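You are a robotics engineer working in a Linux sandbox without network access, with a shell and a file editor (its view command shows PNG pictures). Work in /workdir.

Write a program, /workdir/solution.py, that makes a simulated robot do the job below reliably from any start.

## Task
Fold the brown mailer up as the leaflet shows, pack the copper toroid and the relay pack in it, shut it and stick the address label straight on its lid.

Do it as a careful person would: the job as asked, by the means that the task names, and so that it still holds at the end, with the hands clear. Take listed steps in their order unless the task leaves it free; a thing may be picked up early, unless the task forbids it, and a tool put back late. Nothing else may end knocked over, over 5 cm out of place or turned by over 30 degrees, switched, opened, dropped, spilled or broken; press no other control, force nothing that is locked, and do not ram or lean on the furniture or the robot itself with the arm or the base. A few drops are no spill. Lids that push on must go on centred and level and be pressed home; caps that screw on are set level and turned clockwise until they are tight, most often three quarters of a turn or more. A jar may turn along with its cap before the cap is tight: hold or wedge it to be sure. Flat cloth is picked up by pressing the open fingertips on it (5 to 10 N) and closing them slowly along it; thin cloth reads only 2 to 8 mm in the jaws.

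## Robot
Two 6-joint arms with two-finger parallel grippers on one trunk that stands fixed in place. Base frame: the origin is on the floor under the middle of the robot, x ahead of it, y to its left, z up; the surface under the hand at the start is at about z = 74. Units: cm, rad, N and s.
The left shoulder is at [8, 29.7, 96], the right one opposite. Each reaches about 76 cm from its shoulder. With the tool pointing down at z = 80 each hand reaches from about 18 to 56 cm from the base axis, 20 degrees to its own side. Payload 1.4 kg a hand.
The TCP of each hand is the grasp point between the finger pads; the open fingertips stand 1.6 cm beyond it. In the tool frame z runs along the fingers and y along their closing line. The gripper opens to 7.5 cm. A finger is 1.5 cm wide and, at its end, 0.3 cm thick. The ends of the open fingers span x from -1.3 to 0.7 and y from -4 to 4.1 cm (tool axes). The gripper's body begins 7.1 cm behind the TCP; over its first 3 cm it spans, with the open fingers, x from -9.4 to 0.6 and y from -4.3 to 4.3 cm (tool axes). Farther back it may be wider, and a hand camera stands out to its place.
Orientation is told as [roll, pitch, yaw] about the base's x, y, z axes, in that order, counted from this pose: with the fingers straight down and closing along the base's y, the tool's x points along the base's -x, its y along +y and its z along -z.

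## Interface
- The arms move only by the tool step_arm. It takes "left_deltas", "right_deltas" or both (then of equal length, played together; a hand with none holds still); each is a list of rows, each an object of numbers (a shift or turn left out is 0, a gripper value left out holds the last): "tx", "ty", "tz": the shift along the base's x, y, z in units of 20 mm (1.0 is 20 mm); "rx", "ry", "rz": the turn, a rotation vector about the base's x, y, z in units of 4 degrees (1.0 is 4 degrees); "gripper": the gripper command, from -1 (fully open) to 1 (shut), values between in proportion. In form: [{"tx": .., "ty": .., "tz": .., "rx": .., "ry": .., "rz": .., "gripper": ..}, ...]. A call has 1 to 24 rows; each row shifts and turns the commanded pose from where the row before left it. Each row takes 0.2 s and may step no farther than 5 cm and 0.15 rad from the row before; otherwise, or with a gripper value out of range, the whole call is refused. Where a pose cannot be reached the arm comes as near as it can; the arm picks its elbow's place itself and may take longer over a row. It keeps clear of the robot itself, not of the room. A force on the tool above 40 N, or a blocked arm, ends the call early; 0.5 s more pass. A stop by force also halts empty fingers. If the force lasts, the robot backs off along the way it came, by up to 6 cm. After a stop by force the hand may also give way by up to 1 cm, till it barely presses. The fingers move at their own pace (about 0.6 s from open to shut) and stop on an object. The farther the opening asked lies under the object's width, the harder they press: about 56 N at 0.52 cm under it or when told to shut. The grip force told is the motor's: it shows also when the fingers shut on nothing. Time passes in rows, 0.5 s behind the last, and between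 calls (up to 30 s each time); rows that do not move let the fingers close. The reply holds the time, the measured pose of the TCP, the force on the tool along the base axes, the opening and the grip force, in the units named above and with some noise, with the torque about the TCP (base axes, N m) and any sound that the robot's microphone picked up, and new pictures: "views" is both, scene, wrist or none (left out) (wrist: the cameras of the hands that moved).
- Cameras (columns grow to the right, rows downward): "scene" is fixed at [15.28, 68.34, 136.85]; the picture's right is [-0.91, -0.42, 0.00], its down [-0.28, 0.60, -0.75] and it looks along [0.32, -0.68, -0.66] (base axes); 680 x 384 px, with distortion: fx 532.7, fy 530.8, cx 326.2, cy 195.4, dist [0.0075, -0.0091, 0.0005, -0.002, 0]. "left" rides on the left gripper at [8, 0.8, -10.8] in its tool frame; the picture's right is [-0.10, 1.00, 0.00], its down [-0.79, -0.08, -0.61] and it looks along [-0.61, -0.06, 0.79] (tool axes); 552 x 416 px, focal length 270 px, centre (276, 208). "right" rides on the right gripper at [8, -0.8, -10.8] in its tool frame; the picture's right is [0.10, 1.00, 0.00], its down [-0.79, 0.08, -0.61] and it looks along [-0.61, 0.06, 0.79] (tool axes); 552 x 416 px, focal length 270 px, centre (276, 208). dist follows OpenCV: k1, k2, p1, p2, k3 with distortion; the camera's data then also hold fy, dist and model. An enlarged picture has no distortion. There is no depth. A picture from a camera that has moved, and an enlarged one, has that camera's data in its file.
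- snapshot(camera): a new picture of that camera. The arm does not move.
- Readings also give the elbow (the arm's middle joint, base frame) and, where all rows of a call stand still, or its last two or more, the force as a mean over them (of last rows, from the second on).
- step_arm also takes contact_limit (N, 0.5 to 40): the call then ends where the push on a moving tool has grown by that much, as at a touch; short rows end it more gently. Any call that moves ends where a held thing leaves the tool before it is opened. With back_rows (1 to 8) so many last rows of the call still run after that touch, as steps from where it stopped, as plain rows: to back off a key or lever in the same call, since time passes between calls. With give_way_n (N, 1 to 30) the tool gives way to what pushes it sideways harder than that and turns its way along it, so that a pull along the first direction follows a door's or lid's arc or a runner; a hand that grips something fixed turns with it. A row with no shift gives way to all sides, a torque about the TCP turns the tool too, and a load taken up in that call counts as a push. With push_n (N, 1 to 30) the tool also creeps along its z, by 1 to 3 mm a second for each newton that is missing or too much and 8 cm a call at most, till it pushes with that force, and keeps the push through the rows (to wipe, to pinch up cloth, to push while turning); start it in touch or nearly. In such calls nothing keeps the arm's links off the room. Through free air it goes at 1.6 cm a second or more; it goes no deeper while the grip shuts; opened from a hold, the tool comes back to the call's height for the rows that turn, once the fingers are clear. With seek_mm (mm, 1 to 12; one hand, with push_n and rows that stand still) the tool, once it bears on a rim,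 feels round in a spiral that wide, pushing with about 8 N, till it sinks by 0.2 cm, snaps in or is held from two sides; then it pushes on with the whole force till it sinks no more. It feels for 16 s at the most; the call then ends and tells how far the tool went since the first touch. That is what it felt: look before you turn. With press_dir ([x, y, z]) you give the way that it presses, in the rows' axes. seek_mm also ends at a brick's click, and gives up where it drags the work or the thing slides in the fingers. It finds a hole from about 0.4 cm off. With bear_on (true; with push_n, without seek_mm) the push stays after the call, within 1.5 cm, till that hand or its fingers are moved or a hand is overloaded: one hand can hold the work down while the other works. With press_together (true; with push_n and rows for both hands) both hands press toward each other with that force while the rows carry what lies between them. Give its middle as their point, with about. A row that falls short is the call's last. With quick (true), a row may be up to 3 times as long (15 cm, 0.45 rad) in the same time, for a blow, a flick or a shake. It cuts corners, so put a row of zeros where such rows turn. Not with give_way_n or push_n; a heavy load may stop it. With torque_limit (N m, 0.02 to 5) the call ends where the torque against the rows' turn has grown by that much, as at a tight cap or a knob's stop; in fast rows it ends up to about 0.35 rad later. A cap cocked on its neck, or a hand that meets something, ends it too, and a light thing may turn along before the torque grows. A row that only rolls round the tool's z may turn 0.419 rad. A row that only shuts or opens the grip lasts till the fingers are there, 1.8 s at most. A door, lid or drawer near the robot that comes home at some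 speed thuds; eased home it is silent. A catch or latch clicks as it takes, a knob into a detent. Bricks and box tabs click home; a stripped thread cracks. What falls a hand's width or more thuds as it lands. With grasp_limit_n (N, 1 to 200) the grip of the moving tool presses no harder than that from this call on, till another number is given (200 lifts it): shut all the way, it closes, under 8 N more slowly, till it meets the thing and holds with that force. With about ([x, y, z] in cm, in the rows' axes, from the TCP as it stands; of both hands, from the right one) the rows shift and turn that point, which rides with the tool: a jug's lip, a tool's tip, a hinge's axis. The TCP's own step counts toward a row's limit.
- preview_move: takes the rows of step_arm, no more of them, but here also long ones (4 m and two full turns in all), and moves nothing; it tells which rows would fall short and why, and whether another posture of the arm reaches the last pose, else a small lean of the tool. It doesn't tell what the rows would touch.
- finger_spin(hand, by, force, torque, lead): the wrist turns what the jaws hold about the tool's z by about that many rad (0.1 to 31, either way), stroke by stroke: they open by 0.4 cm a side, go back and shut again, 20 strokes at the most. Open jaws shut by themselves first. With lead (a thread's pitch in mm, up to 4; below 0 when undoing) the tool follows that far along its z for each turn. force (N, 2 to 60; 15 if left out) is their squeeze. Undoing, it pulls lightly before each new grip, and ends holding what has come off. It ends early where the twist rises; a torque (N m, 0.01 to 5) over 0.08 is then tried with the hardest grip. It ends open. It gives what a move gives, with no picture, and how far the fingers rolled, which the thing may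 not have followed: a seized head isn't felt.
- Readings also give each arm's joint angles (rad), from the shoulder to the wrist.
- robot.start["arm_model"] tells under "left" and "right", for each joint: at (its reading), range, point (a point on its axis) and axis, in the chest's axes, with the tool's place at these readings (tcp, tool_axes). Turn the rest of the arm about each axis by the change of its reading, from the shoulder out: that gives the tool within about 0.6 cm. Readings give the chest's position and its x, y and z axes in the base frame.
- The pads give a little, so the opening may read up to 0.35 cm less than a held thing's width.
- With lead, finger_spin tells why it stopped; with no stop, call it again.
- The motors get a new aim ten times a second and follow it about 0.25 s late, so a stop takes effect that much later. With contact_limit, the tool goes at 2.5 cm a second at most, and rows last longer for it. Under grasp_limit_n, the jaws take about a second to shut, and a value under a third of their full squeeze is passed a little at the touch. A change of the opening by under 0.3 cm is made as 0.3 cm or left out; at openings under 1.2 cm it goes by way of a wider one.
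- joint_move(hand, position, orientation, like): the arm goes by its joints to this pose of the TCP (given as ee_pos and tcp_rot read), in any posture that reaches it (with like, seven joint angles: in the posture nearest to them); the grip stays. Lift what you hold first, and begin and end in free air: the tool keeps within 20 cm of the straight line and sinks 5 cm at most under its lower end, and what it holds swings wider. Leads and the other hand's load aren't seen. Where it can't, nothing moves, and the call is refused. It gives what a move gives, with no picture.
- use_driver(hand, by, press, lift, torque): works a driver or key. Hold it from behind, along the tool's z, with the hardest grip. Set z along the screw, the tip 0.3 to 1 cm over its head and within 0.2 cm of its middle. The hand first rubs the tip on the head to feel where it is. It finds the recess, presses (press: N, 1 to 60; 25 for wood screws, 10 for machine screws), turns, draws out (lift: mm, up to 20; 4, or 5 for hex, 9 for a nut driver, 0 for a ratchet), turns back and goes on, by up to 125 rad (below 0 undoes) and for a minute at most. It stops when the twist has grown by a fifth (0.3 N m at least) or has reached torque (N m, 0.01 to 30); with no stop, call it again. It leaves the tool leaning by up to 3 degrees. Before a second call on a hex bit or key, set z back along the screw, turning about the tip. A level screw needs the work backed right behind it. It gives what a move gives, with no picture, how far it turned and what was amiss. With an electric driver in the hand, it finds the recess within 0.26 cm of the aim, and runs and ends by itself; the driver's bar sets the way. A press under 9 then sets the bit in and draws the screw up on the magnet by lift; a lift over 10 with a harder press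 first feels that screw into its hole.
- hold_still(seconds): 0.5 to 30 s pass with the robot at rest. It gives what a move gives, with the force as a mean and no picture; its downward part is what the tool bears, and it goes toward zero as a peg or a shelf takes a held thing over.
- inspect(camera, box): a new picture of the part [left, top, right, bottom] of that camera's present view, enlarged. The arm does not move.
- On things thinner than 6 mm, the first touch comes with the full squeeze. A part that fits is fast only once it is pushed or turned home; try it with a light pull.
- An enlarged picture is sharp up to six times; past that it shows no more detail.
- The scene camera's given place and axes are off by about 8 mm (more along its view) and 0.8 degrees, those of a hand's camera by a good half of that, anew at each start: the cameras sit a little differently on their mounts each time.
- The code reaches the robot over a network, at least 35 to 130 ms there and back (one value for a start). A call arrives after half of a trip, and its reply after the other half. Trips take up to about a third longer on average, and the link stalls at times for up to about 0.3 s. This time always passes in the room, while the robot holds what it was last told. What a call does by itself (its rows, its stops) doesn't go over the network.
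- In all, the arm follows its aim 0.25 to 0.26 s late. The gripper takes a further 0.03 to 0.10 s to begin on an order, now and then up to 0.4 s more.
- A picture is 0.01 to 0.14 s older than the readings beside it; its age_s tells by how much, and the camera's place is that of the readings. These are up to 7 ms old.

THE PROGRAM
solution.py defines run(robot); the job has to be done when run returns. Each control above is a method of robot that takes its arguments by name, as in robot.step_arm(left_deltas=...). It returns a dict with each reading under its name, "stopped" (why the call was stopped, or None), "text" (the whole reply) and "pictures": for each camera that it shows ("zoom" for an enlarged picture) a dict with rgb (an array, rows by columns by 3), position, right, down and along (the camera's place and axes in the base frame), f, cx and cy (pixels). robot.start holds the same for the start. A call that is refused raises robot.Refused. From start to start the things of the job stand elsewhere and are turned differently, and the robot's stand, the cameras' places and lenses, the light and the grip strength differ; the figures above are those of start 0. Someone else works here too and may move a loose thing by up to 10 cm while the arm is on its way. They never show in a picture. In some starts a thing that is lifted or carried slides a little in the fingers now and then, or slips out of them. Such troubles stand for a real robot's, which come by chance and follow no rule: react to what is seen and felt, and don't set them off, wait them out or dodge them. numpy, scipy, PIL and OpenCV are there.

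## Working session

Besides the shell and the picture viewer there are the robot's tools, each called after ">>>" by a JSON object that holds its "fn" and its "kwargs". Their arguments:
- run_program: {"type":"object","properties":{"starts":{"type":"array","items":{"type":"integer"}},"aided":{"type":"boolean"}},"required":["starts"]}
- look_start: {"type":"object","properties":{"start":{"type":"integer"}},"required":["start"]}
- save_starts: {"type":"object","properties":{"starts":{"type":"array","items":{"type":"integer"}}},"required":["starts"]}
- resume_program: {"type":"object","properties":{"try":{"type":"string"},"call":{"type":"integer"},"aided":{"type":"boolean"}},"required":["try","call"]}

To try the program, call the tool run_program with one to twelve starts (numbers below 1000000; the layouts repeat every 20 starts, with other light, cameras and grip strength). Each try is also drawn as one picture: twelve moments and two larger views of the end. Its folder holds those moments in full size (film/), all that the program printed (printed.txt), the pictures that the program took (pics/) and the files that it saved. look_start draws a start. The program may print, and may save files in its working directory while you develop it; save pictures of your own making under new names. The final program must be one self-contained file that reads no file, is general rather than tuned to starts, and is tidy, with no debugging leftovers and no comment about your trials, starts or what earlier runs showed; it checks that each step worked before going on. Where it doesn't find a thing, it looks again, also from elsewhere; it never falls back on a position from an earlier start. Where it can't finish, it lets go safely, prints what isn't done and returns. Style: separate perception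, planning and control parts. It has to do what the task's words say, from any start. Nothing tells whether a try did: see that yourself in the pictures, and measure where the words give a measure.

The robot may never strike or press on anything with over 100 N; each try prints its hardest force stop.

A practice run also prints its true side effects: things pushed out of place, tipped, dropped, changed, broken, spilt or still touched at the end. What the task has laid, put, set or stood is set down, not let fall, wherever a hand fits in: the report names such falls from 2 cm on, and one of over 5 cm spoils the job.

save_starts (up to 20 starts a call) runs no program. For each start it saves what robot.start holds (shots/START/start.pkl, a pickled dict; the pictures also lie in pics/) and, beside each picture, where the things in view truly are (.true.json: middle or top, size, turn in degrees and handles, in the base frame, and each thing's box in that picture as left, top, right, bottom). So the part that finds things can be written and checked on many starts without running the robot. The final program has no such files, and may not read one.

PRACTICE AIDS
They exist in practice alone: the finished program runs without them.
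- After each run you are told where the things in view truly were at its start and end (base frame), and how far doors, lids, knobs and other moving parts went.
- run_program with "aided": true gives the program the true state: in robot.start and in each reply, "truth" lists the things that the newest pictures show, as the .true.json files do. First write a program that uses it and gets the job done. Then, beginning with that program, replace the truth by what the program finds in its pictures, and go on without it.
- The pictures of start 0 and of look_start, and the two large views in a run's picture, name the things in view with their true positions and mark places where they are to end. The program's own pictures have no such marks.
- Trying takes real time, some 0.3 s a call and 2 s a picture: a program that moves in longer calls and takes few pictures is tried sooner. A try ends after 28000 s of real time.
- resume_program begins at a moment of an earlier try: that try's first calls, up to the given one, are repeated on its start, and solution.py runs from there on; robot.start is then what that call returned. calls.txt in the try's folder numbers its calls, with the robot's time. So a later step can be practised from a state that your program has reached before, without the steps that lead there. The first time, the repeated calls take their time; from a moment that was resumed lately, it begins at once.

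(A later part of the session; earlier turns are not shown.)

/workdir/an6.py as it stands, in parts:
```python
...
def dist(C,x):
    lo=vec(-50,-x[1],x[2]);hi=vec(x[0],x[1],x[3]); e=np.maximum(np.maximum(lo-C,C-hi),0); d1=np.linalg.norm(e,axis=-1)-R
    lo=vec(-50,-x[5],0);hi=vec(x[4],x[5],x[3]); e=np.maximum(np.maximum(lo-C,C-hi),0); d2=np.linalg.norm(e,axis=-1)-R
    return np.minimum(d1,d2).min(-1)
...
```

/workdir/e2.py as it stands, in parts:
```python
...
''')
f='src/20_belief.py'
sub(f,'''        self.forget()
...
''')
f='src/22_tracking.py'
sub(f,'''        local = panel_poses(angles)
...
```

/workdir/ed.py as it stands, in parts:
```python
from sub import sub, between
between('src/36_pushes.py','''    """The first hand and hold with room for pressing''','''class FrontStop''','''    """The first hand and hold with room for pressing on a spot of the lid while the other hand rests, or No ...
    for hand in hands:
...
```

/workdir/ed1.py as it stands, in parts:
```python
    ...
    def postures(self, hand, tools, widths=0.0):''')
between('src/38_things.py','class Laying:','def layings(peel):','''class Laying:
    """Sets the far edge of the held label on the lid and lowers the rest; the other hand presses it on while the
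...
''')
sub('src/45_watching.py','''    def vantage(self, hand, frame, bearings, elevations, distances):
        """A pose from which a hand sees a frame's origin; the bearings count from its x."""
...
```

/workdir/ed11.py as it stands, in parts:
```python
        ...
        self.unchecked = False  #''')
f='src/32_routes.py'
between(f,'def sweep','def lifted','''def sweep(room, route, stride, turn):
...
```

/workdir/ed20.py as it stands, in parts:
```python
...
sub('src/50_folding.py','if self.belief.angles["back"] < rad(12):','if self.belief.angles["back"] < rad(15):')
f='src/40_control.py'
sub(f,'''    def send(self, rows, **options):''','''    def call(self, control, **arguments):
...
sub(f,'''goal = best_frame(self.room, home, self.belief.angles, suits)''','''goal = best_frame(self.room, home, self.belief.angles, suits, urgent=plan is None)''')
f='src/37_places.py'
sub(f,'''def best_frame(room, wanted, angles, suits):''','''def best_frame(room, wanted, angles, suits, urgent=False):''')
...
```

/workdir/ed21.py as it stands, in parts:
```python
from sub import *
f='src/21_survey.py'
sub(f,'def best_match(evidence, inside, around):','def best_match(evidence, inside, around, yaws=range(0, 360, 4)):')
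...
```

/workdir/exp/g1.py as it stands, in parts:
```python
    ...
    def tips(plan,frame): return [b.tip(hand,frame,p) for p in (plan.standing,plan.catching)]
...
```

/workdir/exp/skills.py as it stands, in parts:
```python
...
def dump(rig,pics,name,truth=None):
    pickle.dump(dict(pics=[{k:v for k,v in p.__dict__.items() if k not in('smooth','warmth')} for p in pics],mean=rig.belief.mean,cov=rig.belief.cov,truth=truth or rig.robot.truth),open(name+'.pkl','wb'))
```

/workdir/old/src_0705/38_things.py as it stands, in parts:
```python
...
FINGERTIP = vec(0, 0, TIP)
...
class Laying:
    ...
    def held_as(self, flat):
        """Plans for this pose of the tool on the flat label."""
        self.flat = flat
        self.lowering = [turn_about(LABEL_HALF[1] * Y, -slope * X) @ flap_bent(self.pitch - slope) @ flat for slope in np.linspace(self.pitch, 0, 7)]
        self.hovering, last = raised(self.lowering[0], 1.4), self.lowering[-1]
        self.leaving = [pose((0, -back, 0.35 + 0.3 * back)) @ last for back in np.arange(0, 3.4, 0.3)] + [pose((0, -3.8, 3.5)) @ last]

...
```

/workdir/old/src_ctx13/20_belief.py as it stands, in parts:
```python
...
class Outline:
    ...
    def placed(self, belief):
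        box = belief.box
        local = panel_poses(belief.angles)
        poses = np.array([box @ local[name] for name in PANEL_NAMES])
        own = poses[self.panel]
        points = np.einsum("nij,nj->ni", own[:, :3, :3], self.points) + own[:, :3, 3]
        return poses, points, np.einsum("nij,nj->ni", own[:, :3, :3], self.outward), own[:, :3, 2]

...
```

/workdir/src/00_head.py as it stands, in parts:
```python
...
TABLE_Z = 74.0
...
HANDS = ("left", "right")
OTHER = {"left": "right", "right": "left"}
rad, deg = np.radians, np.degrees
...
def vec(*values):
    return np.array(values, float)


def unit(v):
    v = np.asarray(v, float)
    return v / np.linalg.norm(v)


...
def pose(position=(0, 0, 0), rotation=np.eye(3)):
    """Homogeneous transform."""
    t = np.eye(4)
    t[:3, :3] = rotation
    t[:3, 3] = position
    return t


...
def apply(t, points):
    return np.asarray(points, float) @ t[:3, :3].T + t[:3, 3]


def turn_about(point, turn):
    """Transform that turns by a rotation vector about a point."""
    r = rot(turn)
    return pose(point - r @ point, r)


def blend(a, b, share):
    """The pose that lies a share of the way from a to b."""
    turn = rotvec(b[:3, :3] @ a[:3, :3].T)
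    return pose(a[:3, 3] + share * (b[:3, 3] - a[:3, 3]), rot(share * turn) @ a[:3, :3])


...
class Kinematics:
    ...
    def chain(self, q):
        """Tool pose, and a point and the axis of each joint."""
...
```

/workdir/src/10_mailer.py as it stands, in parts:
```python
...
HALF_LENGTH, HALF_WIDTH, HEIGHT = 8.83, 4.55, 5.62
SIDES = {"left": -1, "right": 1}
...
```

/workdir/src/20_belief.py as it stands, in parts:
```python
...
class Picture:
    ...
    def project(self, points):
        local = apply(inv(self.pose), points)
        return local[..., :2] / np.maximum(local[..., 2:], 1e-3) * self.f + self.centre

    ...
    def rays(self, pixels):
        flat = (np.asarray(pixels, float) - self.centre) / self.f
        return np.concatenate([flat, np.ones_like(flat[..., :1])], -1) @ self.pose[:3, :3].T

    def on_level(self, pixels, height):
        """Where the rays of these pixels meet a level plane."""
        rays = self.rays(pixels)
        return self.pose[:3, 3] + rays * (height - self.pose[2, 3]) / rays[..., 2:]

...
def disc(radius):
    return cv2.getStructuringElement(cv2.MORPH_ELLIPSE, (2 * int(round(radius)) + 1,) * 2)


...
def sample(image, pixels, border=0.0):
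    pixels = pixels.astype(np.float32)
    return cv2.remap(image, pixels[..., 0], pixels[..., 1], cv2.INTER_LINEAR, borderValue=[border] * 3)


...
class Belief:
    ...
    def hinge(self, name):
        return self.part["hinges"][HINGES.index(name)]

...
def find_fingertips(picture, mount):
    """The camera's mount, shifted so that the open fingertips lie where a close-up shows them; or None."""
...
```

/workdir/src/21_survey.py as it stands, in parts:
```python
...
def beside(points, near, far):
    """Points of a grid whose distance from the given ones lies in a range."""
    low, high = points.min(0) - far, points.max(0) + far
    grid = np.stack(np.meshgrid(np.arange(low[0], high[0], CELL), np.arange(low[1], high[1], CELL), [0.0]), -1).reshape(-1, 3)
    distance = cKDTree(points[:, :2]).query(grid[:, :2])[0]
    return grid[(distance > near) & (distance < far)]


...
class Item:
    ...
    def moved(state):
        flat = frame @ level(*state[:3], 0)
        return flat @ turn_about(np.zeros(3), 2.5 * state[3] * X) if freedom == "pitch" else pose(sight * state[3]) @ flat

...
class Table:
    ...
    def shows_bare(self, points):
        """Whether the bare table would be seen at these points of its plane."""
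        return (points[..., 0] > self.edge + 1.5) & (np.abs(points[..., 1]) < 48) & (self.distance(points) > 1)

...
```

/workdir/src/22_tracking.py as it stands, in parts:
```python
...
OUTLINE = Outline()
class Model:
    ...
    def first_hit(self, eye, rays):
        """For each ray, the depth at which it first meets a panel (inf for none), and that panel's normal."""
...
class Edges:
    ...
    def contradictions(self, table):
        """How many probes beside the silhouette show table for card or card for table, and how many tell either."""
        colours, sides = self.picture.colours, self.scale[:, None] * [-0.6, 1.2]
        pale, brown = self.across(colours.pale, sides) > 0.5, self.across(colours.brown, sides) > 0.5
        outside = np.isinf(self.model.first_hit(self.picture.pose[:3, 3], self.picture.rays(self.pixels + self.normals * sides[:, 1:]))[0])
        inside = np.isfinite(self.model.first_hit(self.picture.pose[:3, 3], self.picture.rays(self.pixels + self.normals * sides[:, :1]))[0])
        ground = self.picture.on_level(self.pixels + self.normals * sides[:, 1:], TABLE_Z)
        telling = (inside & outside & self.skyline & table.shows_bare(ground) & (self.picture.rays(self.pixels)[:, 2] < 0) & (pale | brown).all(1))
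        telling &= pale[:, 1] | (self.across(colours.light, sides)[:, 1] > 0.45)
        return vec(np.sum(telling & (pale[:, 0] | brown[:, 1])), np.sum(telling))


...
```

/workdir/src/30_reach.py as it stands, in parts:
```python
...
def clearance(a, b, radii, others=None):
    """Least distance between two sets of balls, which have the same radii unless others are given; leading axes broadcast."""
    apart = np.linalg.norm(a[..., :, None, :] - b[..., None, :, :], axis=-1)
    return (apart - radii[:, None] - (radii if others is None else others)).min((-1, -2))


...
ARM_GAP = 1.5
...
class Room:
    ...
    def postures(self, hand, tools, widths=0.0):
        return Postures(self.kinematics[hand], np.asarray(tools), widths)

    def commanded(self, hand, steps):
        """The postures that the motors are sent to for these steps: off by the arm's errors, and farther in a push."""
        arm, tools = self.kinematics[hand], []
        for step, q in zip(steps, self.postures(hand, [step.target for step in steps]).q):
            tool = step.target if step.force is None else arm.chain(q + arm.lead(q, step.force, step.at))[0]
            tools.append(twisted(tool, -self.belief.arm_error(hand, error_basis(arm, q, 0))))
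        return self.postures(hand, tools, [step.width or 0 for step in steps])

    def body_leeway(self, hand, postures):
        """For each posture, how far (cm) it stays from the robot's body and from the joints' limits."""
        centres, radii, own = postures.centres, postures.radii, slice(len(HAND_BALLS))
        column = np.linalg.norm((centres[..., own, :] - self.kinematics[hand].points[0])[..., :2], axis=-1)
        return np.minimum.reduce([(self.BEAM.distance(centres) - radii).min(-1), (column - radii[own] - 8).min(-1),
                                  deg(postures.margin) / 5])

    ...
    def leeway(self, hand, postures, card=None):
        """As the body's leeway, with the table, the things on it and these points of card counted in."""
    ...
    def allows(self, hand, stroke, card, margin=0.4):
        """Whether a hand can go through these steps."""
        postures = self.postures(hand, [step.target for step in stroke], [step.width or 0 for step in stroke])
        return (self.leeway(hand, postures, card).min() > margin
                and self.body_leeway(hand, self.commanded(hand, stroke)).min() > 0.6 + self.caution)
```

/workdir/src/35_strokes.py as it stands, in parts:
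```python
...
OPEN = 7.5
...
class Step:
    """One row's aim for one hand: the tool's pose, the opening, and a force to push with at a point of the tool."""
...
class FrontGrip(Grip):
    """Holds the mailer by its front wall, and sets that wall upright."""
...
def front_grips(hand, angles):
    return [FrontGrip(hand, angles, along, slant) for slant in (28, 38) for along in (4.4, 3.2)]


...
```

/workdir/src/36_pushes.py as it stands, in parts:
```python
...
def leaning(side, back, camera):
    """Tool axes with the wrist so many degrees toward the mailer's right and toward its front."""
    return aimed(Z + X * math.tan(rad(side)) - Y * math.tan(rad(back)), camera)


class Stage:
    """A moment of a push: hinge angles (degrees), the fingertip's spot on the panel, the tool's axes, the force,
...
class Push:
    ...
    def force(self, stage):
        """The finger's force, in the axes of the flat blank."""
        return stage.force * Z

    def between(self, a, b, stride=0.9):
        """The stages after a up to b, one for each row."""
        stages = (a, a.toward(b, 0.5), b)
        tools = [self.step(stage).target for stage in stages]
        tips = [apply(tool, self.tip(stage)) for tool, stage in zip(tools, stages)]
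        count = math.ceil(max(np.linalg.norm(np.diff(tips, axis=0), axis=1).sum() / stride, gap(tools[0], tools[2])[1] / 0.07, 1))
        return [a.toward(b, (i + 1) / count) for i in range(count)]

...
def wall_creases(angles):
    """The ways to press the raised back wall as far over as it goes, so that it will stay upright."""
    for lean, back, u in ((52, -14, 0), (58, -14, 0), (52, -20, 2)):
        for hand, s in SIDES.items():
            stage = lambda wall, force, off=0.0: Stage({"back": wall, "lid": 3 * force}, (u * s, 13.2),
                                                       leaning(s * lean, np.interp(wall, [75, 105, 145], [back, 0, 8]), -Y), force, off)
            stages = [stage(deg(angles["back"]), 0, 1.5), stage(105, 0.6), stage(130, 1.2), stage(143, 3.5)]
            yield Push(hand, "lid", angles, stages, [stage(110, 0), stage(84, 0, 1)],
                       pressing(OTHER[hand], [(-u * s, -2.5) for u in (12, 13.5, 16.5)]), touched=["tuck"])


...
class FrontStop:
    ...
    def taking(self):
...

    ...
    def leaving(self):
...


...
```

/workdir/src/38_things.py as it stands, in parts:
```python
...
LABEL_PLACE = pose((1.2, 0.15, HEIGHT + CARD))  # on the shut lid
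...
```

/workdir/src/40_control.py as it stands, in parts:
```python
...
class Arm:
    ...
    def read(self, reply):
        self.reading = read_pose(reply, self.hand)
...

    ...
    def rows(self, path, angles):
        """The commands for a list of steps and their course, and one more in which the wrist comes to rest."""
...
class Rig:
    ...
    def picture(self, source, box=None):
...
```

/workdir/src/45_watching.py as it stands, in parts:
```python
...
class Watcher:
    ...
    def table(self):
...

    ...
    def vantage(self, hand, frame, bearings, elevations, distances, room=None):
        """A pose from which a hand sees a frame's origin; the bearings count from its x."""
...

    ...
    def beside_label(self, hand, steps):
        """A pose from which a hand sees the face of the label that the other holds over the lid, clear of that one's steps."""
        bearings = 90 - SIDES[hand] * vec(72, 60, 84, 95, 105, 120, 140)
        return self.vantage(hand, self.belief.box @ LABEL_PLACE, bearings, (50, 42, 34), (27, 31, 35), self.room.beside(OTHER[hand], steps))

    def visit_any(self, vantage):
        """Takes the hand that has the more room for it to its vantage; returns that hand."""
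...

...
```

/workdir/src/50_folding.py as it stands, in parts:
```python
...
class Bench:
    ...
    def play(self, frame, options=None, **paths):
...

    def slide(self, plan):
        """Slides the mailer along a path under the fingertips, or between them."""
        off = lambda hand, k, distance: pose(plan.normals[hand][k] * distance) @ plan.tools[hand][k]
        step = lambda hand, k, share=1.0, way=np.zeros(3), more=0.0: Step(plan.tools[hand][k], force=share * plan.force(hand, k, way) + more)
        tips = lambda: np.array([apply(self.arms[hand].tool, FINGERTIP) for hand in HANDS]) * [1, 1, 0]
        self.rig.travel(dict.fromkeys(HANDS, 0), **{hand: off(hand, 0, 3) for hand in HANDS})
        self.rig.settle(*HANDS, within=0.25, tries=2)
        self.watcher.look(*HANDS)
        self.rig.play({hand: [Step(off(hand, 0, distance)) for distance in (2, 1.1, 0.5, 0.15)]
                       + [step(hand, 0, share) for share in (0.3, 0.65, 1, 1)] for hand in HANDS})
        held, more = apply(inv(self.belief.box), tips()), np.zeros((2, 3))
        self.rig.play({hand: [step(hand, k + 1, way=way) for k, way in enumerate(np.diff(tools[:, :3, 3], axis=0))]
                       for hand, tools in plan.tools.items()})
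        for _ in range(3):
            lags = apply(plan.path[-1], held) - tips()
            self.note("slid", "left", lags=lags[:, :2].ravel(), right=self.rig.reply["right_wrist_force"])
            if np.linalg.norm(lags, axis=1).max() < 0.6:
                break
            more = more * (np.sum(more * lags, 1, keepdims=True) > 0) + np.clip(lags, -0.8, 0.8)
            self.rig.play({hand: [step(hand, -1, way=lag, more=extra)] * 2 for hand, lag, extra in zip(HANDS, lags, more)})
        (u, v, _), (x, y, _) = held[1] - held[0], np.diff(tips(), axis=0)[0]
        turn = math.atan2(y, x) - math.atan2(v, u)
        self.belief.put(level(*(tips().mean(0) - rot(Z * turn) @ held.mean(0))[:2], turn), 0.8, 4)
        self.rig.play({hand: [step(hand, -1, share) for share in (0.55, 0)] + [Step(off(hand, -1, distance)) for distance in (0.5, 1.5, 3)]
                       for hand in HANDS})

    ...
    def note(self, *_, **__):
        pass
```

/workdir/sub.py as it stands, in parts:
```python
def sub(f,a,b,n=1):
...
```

```bash
cd /workdir && cat > wrap.py <<'EOF'
import ast,glob,io,tokenize,sys
W=132
def wrap_once(s):
    L=s.split('\n'); toks=list(tokenize.generate_tokens(io.StringIO(s).readline)); stack=[]; cands={}
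    prev=None
    for t in toks:
        if t.type in(tokenize.NL,tokenize.NEWLINE,tokenize.INDENT,tokenize.DEDENT,tokenize.COMMENT): continue
        r,c=t.start
        if stack and prev and prev.end[0]==r and c>0 and L[r-1][c-1]==' ':
            kind=0 if t.string in('for','if','and','or') else 1 if prev.string==',' else 2 if t.string in('+','-','&','@') and prev.string not in(',','in','=','(') else None
            lam=False
            if kind is not None and not (stack[-1][2] and kind==1): cands.setdefault(r,[]).append((len(stack),kind,c,stack[-1]))
        if t.string in('(','[','{') and t.type==tokenize.OP: stack.append([r,c+1,False])
        elif t.string in(')',']','}') and t.type==tokenize.OP: stack.pop()
        elif stack and t.string in('for','lambda'): stack[-1]=[*stack[-1][:2],True]
        elif stack and t.string in('in',':'): stack[-1]=[*stack[-1][:2],False]
        prev=t
    for r,l in enumerate(L,1):
        if len(l)>W and '.note(' not in l:
            ok=[(d,k,-c,c,o[1]) for d,k,c,o in cands.get(r,[]) if c<=W and o[1]+len(l)-c<=W and c-o[1]>8 and d<=3]
            if ok:
                *_,c,ind=min(ok); L[r-1:r]=[l[:c].rstrip(),' '*ind+l[c:]]; return '\n'.join(L)
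    return None
for f in sorted(glob.glob(sys.argv[1]+'/*.py')):
    s=s0=open(f).read()
    while (n:=wrap_once(s)): s=n
    assert ast.dump(ast.parse(s))==ast.dump(ast.parse(s0)); open(f,'w').write(s)
EOF
rm -rf src2; cp -r src src2; python3 wrap.py src2; diff -r src src2 | grep '^>' | cut -c3- | head -170; awk 'length>132 {print FILENAME":"FNR": "$0}' src2/*.py
```

```text
        labels = cv2.connectedComponents(cv2.morphologyEx(np.uint8(bright < 0.6 * finger + 0.4 * ground), cv2.MORPH_OPEN,
                                                          disc(2)))[1]
                           for low, high, thickness in [finger_section(back)] for x in (low - 0.3, high)
                           for y in (-0.3, thickness + 0.4)])
        inner, outer = sample(image, picture.project(apply(moved(state), [points - apart * outward, points + apart * outward])),
                              np.nan)
        far = self.away[cells[..., 0],
                        cells[..., 1]] * math.sin(self.STEEPNESS) + (points[..., 2] - TABLE_Z) * math.cos(self.STEEPNESS)
            rows[:, belief.hinge(name)] = lever * (OUTLINE.carries[OUTLINE.panel[chosen], j]
                                                   - float(self.tipped and name == "back"))
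        chosen, depth, pixels = (a[(depth > 3) & np.all((pixels > 3) & (pixels < picture.size - 4), 1)]
                                 for a in (chosen, depth, pixels))
        self.chosen, self.pixels, self.normals, self.scale, self.skyline = (a[keep] for a in (chosen, pixels, normals, scale,
                                                                                              skyline))
        outside = np.isinf(self.model.first_hit(self.picture.pose[:3, 3],
                                                self.picture.rays(self.pixels + self.normals * sides[:, 1:]))[0])
        inside = np.isfinite(self.model.first_hit(self.picture.pose[:3, 3],
                                                  self.picture.rays(self.pixels + self.normals * sides[:, :1]))[0])
        telling = (inside & outside & self.skyline & table.shows_bare(ground) & (self.picture.rays(self.pixels)[:, 2] < 0)
                   & (pale | brown).all(1))
        poses = lambda share: {hand: room.kinematics[hand].chain(start[hand] + share * (end[hand] - start[hand]))[0]
                               for hand in HANDS}
    return placed(room.kinematics[hand].chain(first + share * (last - first))[0][:3, :3], tips[0] + share * (tips[1] - tips[0]),
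                  FINGERTIP)
        postures = {hand: room.postures(hand, [stage[hand] for stage in tools], np.interp(shares, [0.3, 0.6], widths[hand]))
                    for hand in HANDS}
        route = route[:1] + [{hand: a[hand] + (b[hand] - a[hand]) * share for hand in HANDS} for a, b in zip(route, route[1:])
                             for share in (0.5, 1)]
            if min(room.body_leeway(hand, pushing).min() - 0.4,
                   clearance(pushing.centres, worker.centres, worker.radii).min() - ARM_GAP) > room.caution:
                and room.allows(self.hand, [step.within(frame) for step in self.stroke],
                                standing_card(frame, [angles], family(self.edge.name))))
    return aimed(Z + side * math.tan(rad(out)) + near * math.tan(rad(back)),
                 near * math.cos(rad(turn)) + side * math.sin(rad(turn)))
        flat = placed(aimed(-Y + side * math.tan(rad(slant)), side), vec(0, -HALF_WIDTH - height, CARD / 2) + along * side,
                      (0, 0, TIP))
        self.lowering = grip.lifting([24, 24, 24, 21, 18, 15, 12, 9, 6, 3, 0],
                                     [0.8, 1.6, 2.4, 2.4, 2.2, 1.8, 1.3, 0.8, 0.4, 0.1, 0])
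        held = [Step(self.grip.first, self.grip.width), Step(self.grip.tool, self.grip.width),
                Step(self.grip.tool, force=self.grip.force)]
                                                       leaning(s * lean, np.interp(wall, [75, 105, 145], [back, 0, 8]), -Y), force,
                                                       off)
            if room.allows(hand, stroke, None) and clearance(room.commanded(hand, stroke).centres, resting.centres,
                                                             resting.radii).min() > ARM_GAP + 1:
        self.bending += [self.step("tuck", row[:2], *row[2:], 2.5)
                         for row in mixes([*bent, self.WIDE], [*wedged[:2], *self.wedge(*wedged)], 4)]
            (75, 11, 3.8, 3.5), (75.5, 6, 4.2, 4), (76, 2, 4.7, 4), (77, 0, 5.4, 4.5), (79, 0, 6.4, 5), (81, 0, 6.4, 5),
                                                                                                         (84, 0, 6.4, 6),
        _, back, up = self.REACH * -vec(0, -math.sin(rad(lid)), math.cos(rad(lid))) - reach * vec(0, -math.sin(rad(lid + tuck)),
                                                                                                  math.cos(rad(lid + tuck)))
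    first, second, costs = (np.concatenate(parts)
                            for parts in zip(*[(a, b, length * (toll[a] + toll[b])) for a, b, length in links]))
        spare[..., 0] = np.minimum(spare[..., 0],
                                   room.leeway(hand, room.postures(hand, tools[:, :, 0] + shifts(3 * normals[:, None])), card))
            spare[..., 0] = np.minimum(spare[..., 0], room.leeway(hand, room.postures(hand, tools[:, :, 0]),
                                                                  card[card[:, 2] > TABLE_Z + HEIGHT]) + 0.6)
                for spot in range(len(tracks)) for k in np.argsort(0.06 * slants - counts[spot], kind="stable")[:8]
                if counts[spot, k] > 1]
        for grip, hand in [(grip, hand) for hand in HANDS for grip in front_grips(hand, angles)
                           + [FrontGrip(hand, angles, 2.4, 17), FrontGrip(hand, angles, 3.4, 3, 3.2, 3.6)]]:
        tools = {hand: vantage(room, hand, middle, -side * rad(np.array([125, 110, 140, 95, 75]) - turn), (42, 36, 48), (38, 34),
                               points)
        yield {hand: pose((x + shift, -side * (y - shift), z - shift / 2),
                          rot(Z * rad(-side * turn)) @ rot(-Y * rad(lean)) @ TOOL_DOWN) for hand, side in SIDES.items()}
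    tools = [pose(middle + [x, side * y, z],
                  rot(Z * rad(side * turn)) @ rot(Y * rad(pitch)) @ rot(X * rad(side * roll)) @ TOOL_DOWN)
        return room.allows(self.hand, [Step(tool, OPEN)
                                       for tool in (self.approach, blend(self.approach, self.taking, 0.5), self.taking)], card)
        self.stroke = press.taking() + [Step(pose(share * self.shift) @ press.tool,
                                             force=press.force + 0.3 * self.PRESS * unit(self.shift))
    easy = lambda point, more: point[0] > 28 + more and min(math.dist(point[:2], arm.points[0][:2])
                                                            for arm in room.kinematics.values()) < 56 - more
    spare = lambda hull: min([card_points.query(hull)[0].min() - 0.5]
                             + [thing.distance(hull).min() for thing in room.things.values()])
        if easy(frame[:3, 3] + shift, 2) and min(spare(hull + share * shift) - share
                                                 for share in np.linspace(0, 1, 9)) > min(spare(hull), 0.5) - 0.2:
        target = box @ pose((PACKED_AT[item], 1.0, CARD + way.width / 2 * math.sin(lean)),
                            rot(X * lean) @ rot(Z * math.pi * (side < 0)))
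    spots = np.array([(x, y, TABLE_Z) for x in np.arange(max(room.things["table"].edge + 6, 26), 53, 3)
                      for y in np.arange(24, 47, 2.75)])
    cost = -3 * np.minimum(apart, 12) + 0.1 * np.linalg.norm(spots - near, axis=1) + 0.3 * np.linalg.norm(spots[:, :2] - [36, 36],
                                                                                                          axis=1)
        homes = (best_frame(room, BEST_PLACE, walled, lambda frame: test(rolling(frame, side) for side in SIDES))
                 for test in (all, any))
        self.worked, passed = (np.vstack([apply(frame, BLANK[::3]) for frame in frames])
                               for frames in ([self.home, path[-1]], path))
            misses = [pose(vec(0, 0.8 * way, 0)) @ place @ level(0, 0, rad(turn), 0)
                      for way, turn in ((0, 0), (1, 6), (1, -6), (-1, 0))]
        self.flat, self.lowering = flat, [turn_about(LABEL_HALF[1] * Y, -slope * X) @ flap_bent(self.pitch - slope) @ flat
                                          for slope in slopes]
        self.leaving = [pose((0, -back, 0.35 + 0.3 * back)) @ last
                        for back in np.arange(0, 3.4, 0.3)] + [pose((0, -3.8, 3.5)) @ last]
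                               for a, b, n in zip(path, path[1:], parts) for k in range(n)] for hand, path in paths.items()},
                       **options)
            self.reply = self.robot.joint_move(hand=hand, position=self.reply[hand + "_ee_pos"],
                                               orientation=self.reply[hand + "_tcp_rot"],
                mount = find_fingertips(self.rig.picture(hand, [156, 115, 396, 245]),
                                        arm.mount) if arm.opening > OPEN - 0.1 else None
        return self.vantage(hand, self.belief.box @ LABEL_PLACE, 90 - SIDES[hand] * vec(90, 105, 75, 120, 140), (50, 42, 58),
                            (26, 30))
        return self.vantage(hand, self.belief.box @ LABEL_PLACE, bearings, (50, 42, 34), (27, 31, 35),
                            self.room.beside(OTHER[hand], steps))
        hand = self.visit_any(lambda hand: self.vantage(hand, self.belief.box, SIDES[hand] * vec(20, 0, 40, 60, 90) - 90,
                                                        (72, 66, 60), (30, 27)))
        step = lambda hand, k, share=1.0, way=np.zeros(3), more=0.0: Step(plan.tools[hand][k],
                                                                          force=share * plan.force(hand, k, way) + more)
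        self.rig.play({hand: [step(hand, -1, share) for share in (0.55, 0)]
                       + [Step(off(hand, -1, distance)) for distance in (0.5, 1.5, 3)]
                         - edge.out * (np.interp(a, [30, 70], [3, 0]) + extra * math.sin(rad(a)))
                         - Z * np.interp(a, [140, 175], [0, 5]))
        self.take_hold(OTHER[plan.hand], plan.hold, {plan.hand: first.width},
                       **{plan.hand: self.belief.box @ plan.drawn_back(first)})
            self.play(frame, **{side: [Step(astride(z), 0, -Z * squeeze * k)
                                       for z, k in ((1.6, 0.3), (1.3, 0.6), (1, 0.9), (0.7, 1.2), (0.7, 1.2))]})
        self.rig.withdraw({side: [Step(frame @ astride(1.4) @ pose(-Z * back), 3) for back in (0, 0, 1, 3, 5, 7)]},
                          grasp_limit_n=200)
            self.rig.withdraw({hand: [Step(last, force=-Z * press) for press in (4, 0)]
                               + [Step(raised(last, z), OPEN) for z in (0.5, 1.5, 3)]})
                    self.rig.play({hand: [Step(arm.tool @ pose(-Z * back), width) for back in (0, 0.3, 1, 2.5, 4, 5.5)]},
                                  grasp_limit_n=200)
            frame = min((self.watcher.places[item] @ level(0, 0, turn, 0) for turn in (0, math.pi)),
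                        key=lambda f: gap(f, planned)[1])
            self.bench.play(label, **{hand: [Step(plan.closing(plan.pitch / 2), max(1.5, plan.opening / 2))] * 3
                                      + [Step(plan.grip, 0)] * 5})
            self.bench.play(label, **{hand: [Step(plan.astride @ pose(-back * Z), plan.opening)
                                             for back in (0, 0, 0, 0.5, 1, 2, 3.5, 5)]})
        self.bench.play(frame, **{hand: [Step(raised(plan.lowering[0], z)) for z in (1, 0.65, 0.3)]
                                  + [Step(tool) for tool in plan.lowering]})
        self.bench.play(frame, **{hand: [Step(plan.lowering[-1], 0.5)] + [Step(plan.leaving[0], 1.0)] * 3
                                  + [Step(tool, 1.0) for tool in plan.leaving]})
            spots = [apply(inv(box) @ label, vec(side * u, v, 0))[:2]
                     for u, v in ((0.9, -1.9), (3.2, -1.9), (3.2, 1.8), (0.9, 0.6))]
src2/50_folding.py:291:         """Creases the flat back wall so far that a finger gets under the tuck, and lifts it over; one hand always holds the base."""
```

```bash
cd /workdir && rm -rf src2; cp -r src src2; grep -n "bright < 0.6" -B1 -A1 src/20_belief.py; grep -n "far = self.away" -B2 -A2 src/21_survey.py; grep -n "first, second, costs" src/37_places.py; cat > ed2.py <<'EOF'
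from sub import sub, between
D='src2/'
sub(D+'20_belief.py','''        labels = cv2.connectedComponents(cv2.morphologyEx(np.uint8(bright < 0.6 * finger + 0.4 * ground), cv2.MORPH_OPEN, disc(2)))[1]''','''        dark = np.uint8(bright < 0.6 * finger + 0.4 * ground)
        labels = cv2.connectedComponents(cv2.morphologyEx(dark, cv2.MORPH_OPEN, disc(2)))[1]''')
sub(D+'21_survey.py','''        inner, outer = sample(image, picture.project(apply(moved(state), [points - apart * outward, points + apart * outward])), np.nan)''','''        probes = apply(moved(state), [points - apart * outward, points + apart * outward])
        inner, outer = sample(image, picture.project(probes), np.nan)''')
sub(D+'21_survey.py','''        far = self.away[cells[..., 0], cells[..., 1]] * math.sin(self.STEEPNESS) + (points[..., 2] - TABLE_Z) * math.cos(self.STEEPNESS)''','''        away, height = self.away[cells[..., 0], cells[..., 1]], points[..., 2] - TABLE_Z
        far = away * math.sin(self.STEEPNESS) + height * math.cos(self.STEEPNESS)''')
sub(D+'22_tracking.py','''            rows[:, belief.hinge(name)] = lever * (OUTLINE.carries[OUTLINE.panel[chosen], j] - float(self.tipped and name == "back"))''','''            carried = OUTLINE.carries[OUTLINE.panel[chosen], j]
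            rows[:, belief.hinge(name)] = lever * (carried - float(self.tipped and name == "back"))''')
sub(D+'22_tracking.py','''        self.chosen, self.pixels, self.normals, self.scale, self.skyline = (a[keep] for a in (chosen, pixels, normals, scale, skyline))''','''        self.chosen, self.pixels, self.normals = chosen[keep], pixels[keep], normals[keep]
        self.scale, self.skyline = scale[keep], skyline[keep]''')
between(D+'22_tracking.py','        outside = np.isinf(self.model.first_hit','        telling &= pale','''        within, beyond = (self.pixels + self.normals * side[:, None] for side in sides.T)
        on_card = lambda pixels: np.isfinite(self.model.first_hit(self.picture.pose[:3, 3], self.picture.rays(pixels))[0])
        telling = on_card(within) & ~on_card(beyond) & self.skyline & (pale | brown).all(1)
        telling &= table.shows_bare(self.picture.on_level(beyond, TABLE_Z)) & (self.picture.rays(self.pixels)[:, 2] < 0)
''')
sub(D+'32_routes.py','''    return placed(room.kinematics[hand].chain(first + share * (last - first))[0][:3, :3], tips[0] + share * (tips[1] - tips[0]), FINGERTIP)''','''    axes = room.kinematics[hand].chain(first + share * (last - first))[0][:3, :3]
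    return placed(axes, tips[0] + share * (tips[1] - tips[0]), FINGERTIP)''')
sub(D+'32_routes.py','''            if min(room.body_leeway(hand, pushing).min() - 0.4, clearance(pushing.centres, worker.centres, worker.radii).min() - ARM_GAP) > room.caution:''','''            apart = clearance(pushing.centres, worker.centres, worker.radii).min()
            if min(room.body_leeway(hand, pushing).min() - 0.4, apart - ARM_GAP) > room.caution:''')
sub(D+'36_pushes.py','''            stage = lambda wall, force, off=0.0: Stage({"back": wall, "lid": 3 * force}, (u * s, 13.2),
                                                       leaning(s * lean, np.interp(wall, [75, 105, 145], [back, 0, 8]), -Y), force, off)''','''            axes = lambda wall: leaning(s * lean, np.interp(wall, [75, 105, 145], [back, 0, 8]), -Y)
            stage = lambda wall, force, off=0.0: Stage({"back": wall, "lid": 3 * force}, (u * s, 13.2), axes(wall), force, off)''')
sub(D+'36_pushes.py','''            if room.allows(hand, stroke, None) and clearance(room.commanded(hand, stroke).centres, resting.centres, resting.radii).min() > ARM_GAP + 1:''','''            apart = clearance(room.commanded(hand, stroke).centres, resting.centres, resting.radii).min()
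            if apart > ARM_GAP + 1 and room.allows(hand, stroke, None):''')
sub(D+'36_pushes.py','''(79, 0, 6.4, 5), (81, 0, 6.4, 5), (84, 0, 6.4, 6),
            (87,''','''(79, 0, 6.4, 5), (81, 0, 6.4, 5),
            (84, 0, 6.4, 6), (87,''')
sub(D+'36_pushes.py','''        _, back, up = self.REACH * -vec(0, -math.sin(rad(lid)), math.cos(rad(lid))) - reach * vec(0, -math.sin(rad(lid + tuck)), math.cos(rad(lid + tuck)))''','''        along = lambda angle: vec(-math.sin(rad(angle)), math.cos(rad(angle)))
        back, up = -self.REACH * along(lid) - reach * along(lid + tuck)''')
sub(D+'37_places.py','''        spare[..., 0] = np.minimum(spare[..., 0], room.leeway(hand, room.postures(hand, tools[:, :, 0] + shifts(3 * normals[:, None])), card))
        if self.leans is self.WALL_LEANS:
            spare[..., 0] = np.minimum(spare[..., 0], room.leeway(hand, room.postures(hand, tools[:, :, 0]), card[card[:, 2] > TABLE_Z + HEIGHT]) + 0.6)''','''        approaches = room.postures(hand, tools[:, :, 0] + shifts(3 * normals[:, None]))
        spare[..., 0] = np.minimum(spare[..., 0], room.leeway(hand, approaches, card))
        if self.leans is self.WALL_LEANS:
            lid = card[card[:, 2] > TABLE_Z + HEIGHT]
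            spare[..., 0] = np.minimum(spare[..., 0], room.leeway(hand, room.postures(hand, tools[:, :, 0]), lid) + 0.6)''')
sub(D+'37_places.py','''        for grip, hand in [(grip, hand) for hand in HANDS for grip in front_grips(hand, angles) + [FrontGrip(hand, angles, 2.4, 17), FrontGrip(hand, angles, 3.4, 3, 3.2, 3.6)]]:''','''        upright = lambda hand: [FrontGrip(hand, angles, 2.4, 17), FrontGrip(hand, angles, 3.4, 3, 3.2, 3.6)]
        for grip, hand in [(grip, hand) for hand in HANDS for grip in front_grips(hand, angles) + upright(hand)]:''')
sub(D+'37_places.py','''        tools = {hand: vantage(room, hand, middle, -side * rad(np.array([125, 110, 140, 95, 75]) - turn), (42, 36, 48), (38, 34), points)''','''        bearings = rad(vec(125, 110, 140, 95, 75) - turn)
        tools = {hand: vantage(room, hand, middle, -side * bearings, (42, 36, 48), (38, 34), points)''')
sub(D+'38_things.py','''        return room.allows(self.hand, [Step(tool, OPEN) for tool in (self.approach, blend(self.approach, self.taking, 0.5), self.taking)], card)''','''        return room.allows(self.hand, [Step(blend(self.approach, self.taking, share), OPEN) for share in (0, 0.5, 1)], card)''')
sub(D+'38_things.py','''        self.stroke = press.taking() + [Step(pose(share * self.shift) @ press.tool, force=press.force + 0.3 * self.PRESS * unit(self.shift))
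                                        for share in np.linspace(0, 1, 14)]''','''        force = press.force + 0.3 * self.PRESS * unit(self.shift)
        self.stroke = press.taking() + [Step(pose(share * self.shift) @ press.tool, force=force) for share in np.linspace(0, 1, 14)]''')
sub(D+'38_things.py','''    easy = lambda point, more: point[0] > 28 + more and min(math.dist(point[:2], arm.points[0][:2]) for arm in room.kinematics.values()) < 56 - more''','''    reach = lambda point: min(math.dist(point[:2], arm.points[0][:2]) for arm in room.kinematics.values())
    easy = lambda point, more: point[0] > 28 + more and reach(point) < 56 - more''')
sub(D+'38_things.py','''        if easy(frame[:3, 3] + shift, 2) and min(spare(hull + share * shift) - share for share in np.linspace(0, 1, 9)) > min(spare(hull), 0.5) - 0.2:''','''        spares = (spare(hull + share * shift) - share for share in np.linspace(0, 1, 9))
        if easy(frame[:3, 3] + shift, 2) and min(spares) > min(spare(hull), 0.5) - 0.2:''')
sub(D+'38_things.py','''    cost = -3 * np.minimum(apart, 12) + 0.1 * np.linalg.norm(spots - near, axis=1) + 0.3 * np.linalg.norm(spots[:, :2] - [36, 36], axis=1)''','''    off_centre = np.linalg.norm(spots[:, :2] - [36, 36], axis=1)
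    cost = -3 * np.minimum(apart, 12) + 0.1 * np.linalg.norm(spots - near, axis=1) + 0.3 * off_centre''')
sub(D+'38_things.py','''        self.flat, self.lowering = flat, [turn_about(''','''        self.flat = flat
        self.lowering = [turn_about(''')
sub(D+'38_things.py','''        self.leaving = [pose((0, -back, 0.35 + 0.3 * back)) @ last for back in np.arange(0, 3.4, 0.3)] + [pose((0, -3.8, 3.5)) @ last]''','''        self.leaving = [pose((0, -back, 0.35 + 0.3 * back)) @ last for back in np.arange(0, 3.4, 0.3)]
        self.leaving.append(pose((0, -3.8, 3.5)) @ last)''')
sub(D+'40_control.py','''            self.reply = self.robot.joint_move(hand=hand, position=self.reply[hand + "_ee_pos"], orientation=self.reply[hand + "_tcp_rot"],
                                               like=self.reply[hand + "_joint angles"])''','''            position, orientation, like = (self.reply[hand + name] for name in ("_ee_pos", "_tcp_rot", "_joint angles"))
            self.reply = self.robot.joint_move(hand=hand, position=position, orientation=orientation, like=like)''')
sub(D+'45_watching.py','''                mount = find_fingertips(self.rig.picture(hand, [156, 115, 396, 245]), arm.mount) if arm.opening > OPEN - 0.1 else None
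''','''                if arm.opening <= OPEN - 0.1:
                    continue
                mount = find_fingertips(self.rig.picture(hand, [156, 115, 396, 245]), arm.mount)
''')
sub(D+'45_watching.py','''        return self.vantage(hand, self.belief.box @ LABEL_PLACE, 90 - SIDES[hand] * vec(90, 105, 75, 120, 140), (50, 42, 58), (26, 30))''','''        bearings = 90 - SIDES[hand] * vec(90, 105, 75, 120, 140)
        return self.vantage(hand, self.belief.box @ LABEL_PLACE, bearings, (50, 42, 58), (26, 30))''')
sub(D+'45_watching.py','''        bearings = 90 - SIDES[hand] * vec(72, 60, 84, 95, 105, 120, 140)
        return self.vantage(hand, self.belief.box @ LABEL_PLACE, bearings, (50, 42, 34), (27, 31, 35), self.room.beside(OTHER[hand], steps))''','''        bearings, room = 90 - SIDES[hand] * vec(72, 60, 84, 95, 105, 120, 140), self.room.beside(OTHER[hand], steps)
        return self.vantage(hand, self.belief.box @ LABEL_PLACE, bearings, (50, 42, 34), (27, 31, 35), room)''')
sub(D+'45_watching.py','''        hand = self.visit_any(lambda hand: self.vantage(hand, self.belief.box, SIDES[hand] * vec(20, 0, 40, 60, 90) - 90, (72, 66, 60), (30, 27)))''','''        bearings = lambda hand: SIDES[hand] * vec(20, 0, 40, 60, 90) - 90
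        hand = self.visit_any(lambda hand: self.vantage(hand, self.belief.box, bearings(hand), (72, 66, 60), (30, 27)))''')
sub(D+'50_folding.py','''        off = lambda hand, k, distance: pose(plan.normals[hand][k] * distance) @ plan.tools[hand][k]
        step = lambda hand, k, share=1.0, way=np.zeros(3), more=0.0: Step(plan.tools[hand][k], force=share * plan.force(hand, k, way) + more)
''','''        def step(hand, k, share=1.0, way=np.zeros(3), more=0.0):
            return Step(plan.tools[hand][k], force=share * plan.force(hand, k, way) + more)

        off = lambda hand, k, distance: pose(plan.normals[hand][k] * distance) @ plan.tools[hand][k]
''')
sub(D+'50_folding.py','''        self.rig.play({hand: [step(hand, -1, share) for share in (0.55, 0)] + [Step(off(hand, -1, distance)) for distance in (0.5, 1.5, 3)]
                       for hand in HANDS})''','''        self.rig.play({hand: [step(hand, -1, share) for share in (0.55, 0)]
                       + [Step(off(hand, -1, distance)) for distance in (0.5, 1.5, 3)] for hand in HANDS})''')
sub(D+'50_folding.py','''"""Creases the flat back wall so far that a finger gets under the tuck, and lifts it over; one hand always holds the base."""''','''"""Creases the flat back wall till a finger gets under the tuck, and lifts it over; one hand always holds the base."""''')
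EOF
python3 ed2.py && python3 wrap.py src2 && awk 'length>132 {print FILENAME":"FNR": "$0}' src2/*.py; cat vj1.txt | cut -c1-300; pgrep -f vj.py | wc -l
```

```text
197-        finger, ground = np.percentile(bright, 3), np.percentile(bright[:len(bright) // 2], 50)
198:        labels = cv2.connectedComponents(cv2.morphologyEx(np.uint8(bright < 0.6 * finger + 0.4 * ground), cv2.MORPH_OPEN, disc(2)))[1]
199-        counts = np.bincount(labels[-1])[1:]
225-    def distance(self, points):
226-        cells = np.clip(np.rint((points[..., :2] - TABLE_GRID[0, 0, :2]) / CELL).astype(int), 0, np.array(self.away.shape) - 1)
227:        far = self.away[cells[..., 0], cells[..., 1]] * math.sin(self.STEEPNESS) + (points[..., 2] - TABLE_Z) * math.cos(self.STEEPNESS)
228-        return np.minimum(far, points[..., 1] - self.side - 1)
66:    first, second, costs = (np.concatenate(parts) for parts in zip(*[(a, b, length * (toll[a] + toll[b])) for a, b, length in links]))
3
```

```bash
cd /workdir && for i in $(seq 110); do pgrep -f vj.py >/dev/null || break; sleep 5; done; cat vj1.txt | sed -E 's/pinch fold//; s/ (rbe|lbe|lfe|rfe|bw|roll|rw|lw)\b//g' | cut -c1-260
```

```text
139_start160 L0 [30.  10. -117.] park rl (27s) park cl S[32  12 -127]  C[28  9 -96] tiltl100/50/57 S[36 18 -96] t C[34 12 -92] l C[36 21 -92] C[36 15 -83] C[36 24 -76] C[36 21 -92] pack rl pack cl C[36  3 -92] t shut peelr DONE 86s
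139_start162 L2 [46. 7. 89.] park cl S[39  4 163] S[35  3 -122]  C[36  3 -92] tiltr132/56/57 l C[38  6 -92] pack rl pack cl C[38  3 -92] t shut S[38 -15 -83] peelr (24s) DONE 56s
139_start163 L3 [34. -6. -91.] park cl S[39  0 -92]  tiltl132/50/57 C[38  0 -96] l pack rl pack cl t shut peelr DONE 9s
139_start161 L1 [36. -10. 124.] park cl S[37  -5 -160] S[38  0 -92]  tiltr132/56/57 l pack rl pack cl t shut S[38 -9 -67] peelr (157s) DONE 165s
139_start165 L5 [43.  6. -85.] park rl  C[38  0 -92] tiltr132/56/57 l pack rl pack cl t shut peelr DONE 5s
139_start164 L4 [28.  2. -68.] S[33  0 -127]  C[30 -3 -92] tiltl132/56/48 S[38 -3 -96] l C[38 -18 -92] C[38 -3 -92] pack rl pack cl t shut peelr DONE 32s
139_start166 L6 [40. -19. -122.] park rl park cl  C[38  0 -92] tiltr132/56/57 l pack rl pack cl t shut peelr DONE 15s
139_start168 L8 [39.  0. -114.] park rl  C[38 -6 -92] tiltl132/50/57 l C[36 -18 -92] C[38 -6 -92] pack rl pack cl t shut peelr DONE 11s
135_start127 L7 [38. -14. 34.] park rl park cl S[38  5 -41]  C[36  6 -92] tiltr132/56/57 l C[38  3 -92] pack rl pack cl t shut peelr DONE 16s
139_start170 L10 [24. -16. -123.] park rl park cl S[32  5 -104]  C[33  0 -92] tiltr132/56/48 l C[38  0 -92] pack rl pack cl t shut S[38 -6 -83] peelr DONE 21s
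139_start169 L9 [26. -1. -98.] park rl park cl S[36 -15 -92]  C[33 -6 -92] tiltr132/56/57 C[38  6 -96] l C[38  3 -92] C[38  6 -92] pack rl pack cl C[38  0 -92] t shut peelr DONE 26s
135_start131 L11 [20. -0. -96.] park rl park cl S[33  3 -92]  tiltr132/56/48 l C[38  3 -92] pack rl pack cl t shut S[38  6 -57] peelr (37s) DONE 47s
135_start133 L13 [28. -6. -87.] park rl park cl S[38  9 -92]  tiltr132/56/57 C[38  6 -96] l C[38  3 -92] C[38  9 -92] pack rl pack cl C[38  3 -92] t shut peelr DONE 12s
135_start154 L14 [38.  2. -85.] park rl  tiltl132/56/57 l pack rl pack cl t shut peelr DONE 4s
139_start172 L12 [23. -9. -88.] park rl park cl S[31 12 -90] S[38 15 -92]  C[36 12 -83] tiltl132/50/57 (30s) C[38  0 -88] l pack rl pack cl t shut S[38 -18 -88] peelr (29s) DONE 76s
135_start135 L15 [36. -10. -90.] park rl park cl  tiltl132/56/57 l C[38  0 -92] pack rl pack cl t shut S[38  0 -76] peelr (25s) DONE 30s
130_start76 L16 [24. -4. -98.] park rl park cl S[36 15 -93]  C[33  3 -92] tiltr132/56/48 (23s) l C[38  0 -92] pack rl pack cl t shut S[38 -21 -92] peelr DONE 31s
130_start78 L18 [43.  5. -76.] drag rl[60. 29. 42.] park cl  C[38  0 -92] tiltr132/56/57 l pack rl pack cl t shut !! label: there is no room for the hands 6s
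135_start137 L17 [32.  3. -99.] park rl park cl S[38  6 -92]  tiltr132/56/57 l pack rl pack cl t shut S[38 -6 -83] peelr (35s) DONE 41s
139_start179 L19 [29. -1. -69.] park rl park cl S[34 21 -80]  C[32  9 -92] tiltl132/50/48 C[38  6 -88] l C[38  9 -92] pack rl pack cl C[38  3 -92] t shut S[38 -12 -76] peelr DONE 42s
```

```bash
cd /workdir && mv src old/src_0800 && mv src2 src && cat an0.py | head; cat an100.py | head -40
```

```text
import pickle,glob,time,sys
for f in sorted(glob.glob('src/*.py')): exec(open(f).read())
np.set_printoptions(precision=1,suppress=True,linewidth=200)
st=pickle.load(open('shots/14/start.pkl','rb')); room=Room({h:Kinematics(st,h) for h in HANDS},Belief())
exec(open('an33.py').read())
import re
for tr in open('all20.txt').read().split()+['130_start58']:
  try: n=int(re.search(r'TASK clearing call (\d+)',open('runs/%s/out.txt'%tr).read())[1])
  except: continue
  st,R,B,places=state(tr,n); L=st['label']
  ok=[(round(deg(p.pitch)),round(deg(yaw_of(p.flat@pose(rotation=np.eye(3)[:,[2,0,1]])))-90),p.camera,len(p.twists)) for p in peels(False) if p.can_take(R,L)]
  print('L%d'%(int(tr.split('start')[1])%20),F(L),R.things['table'].side,len(ok),ok[:4])
```

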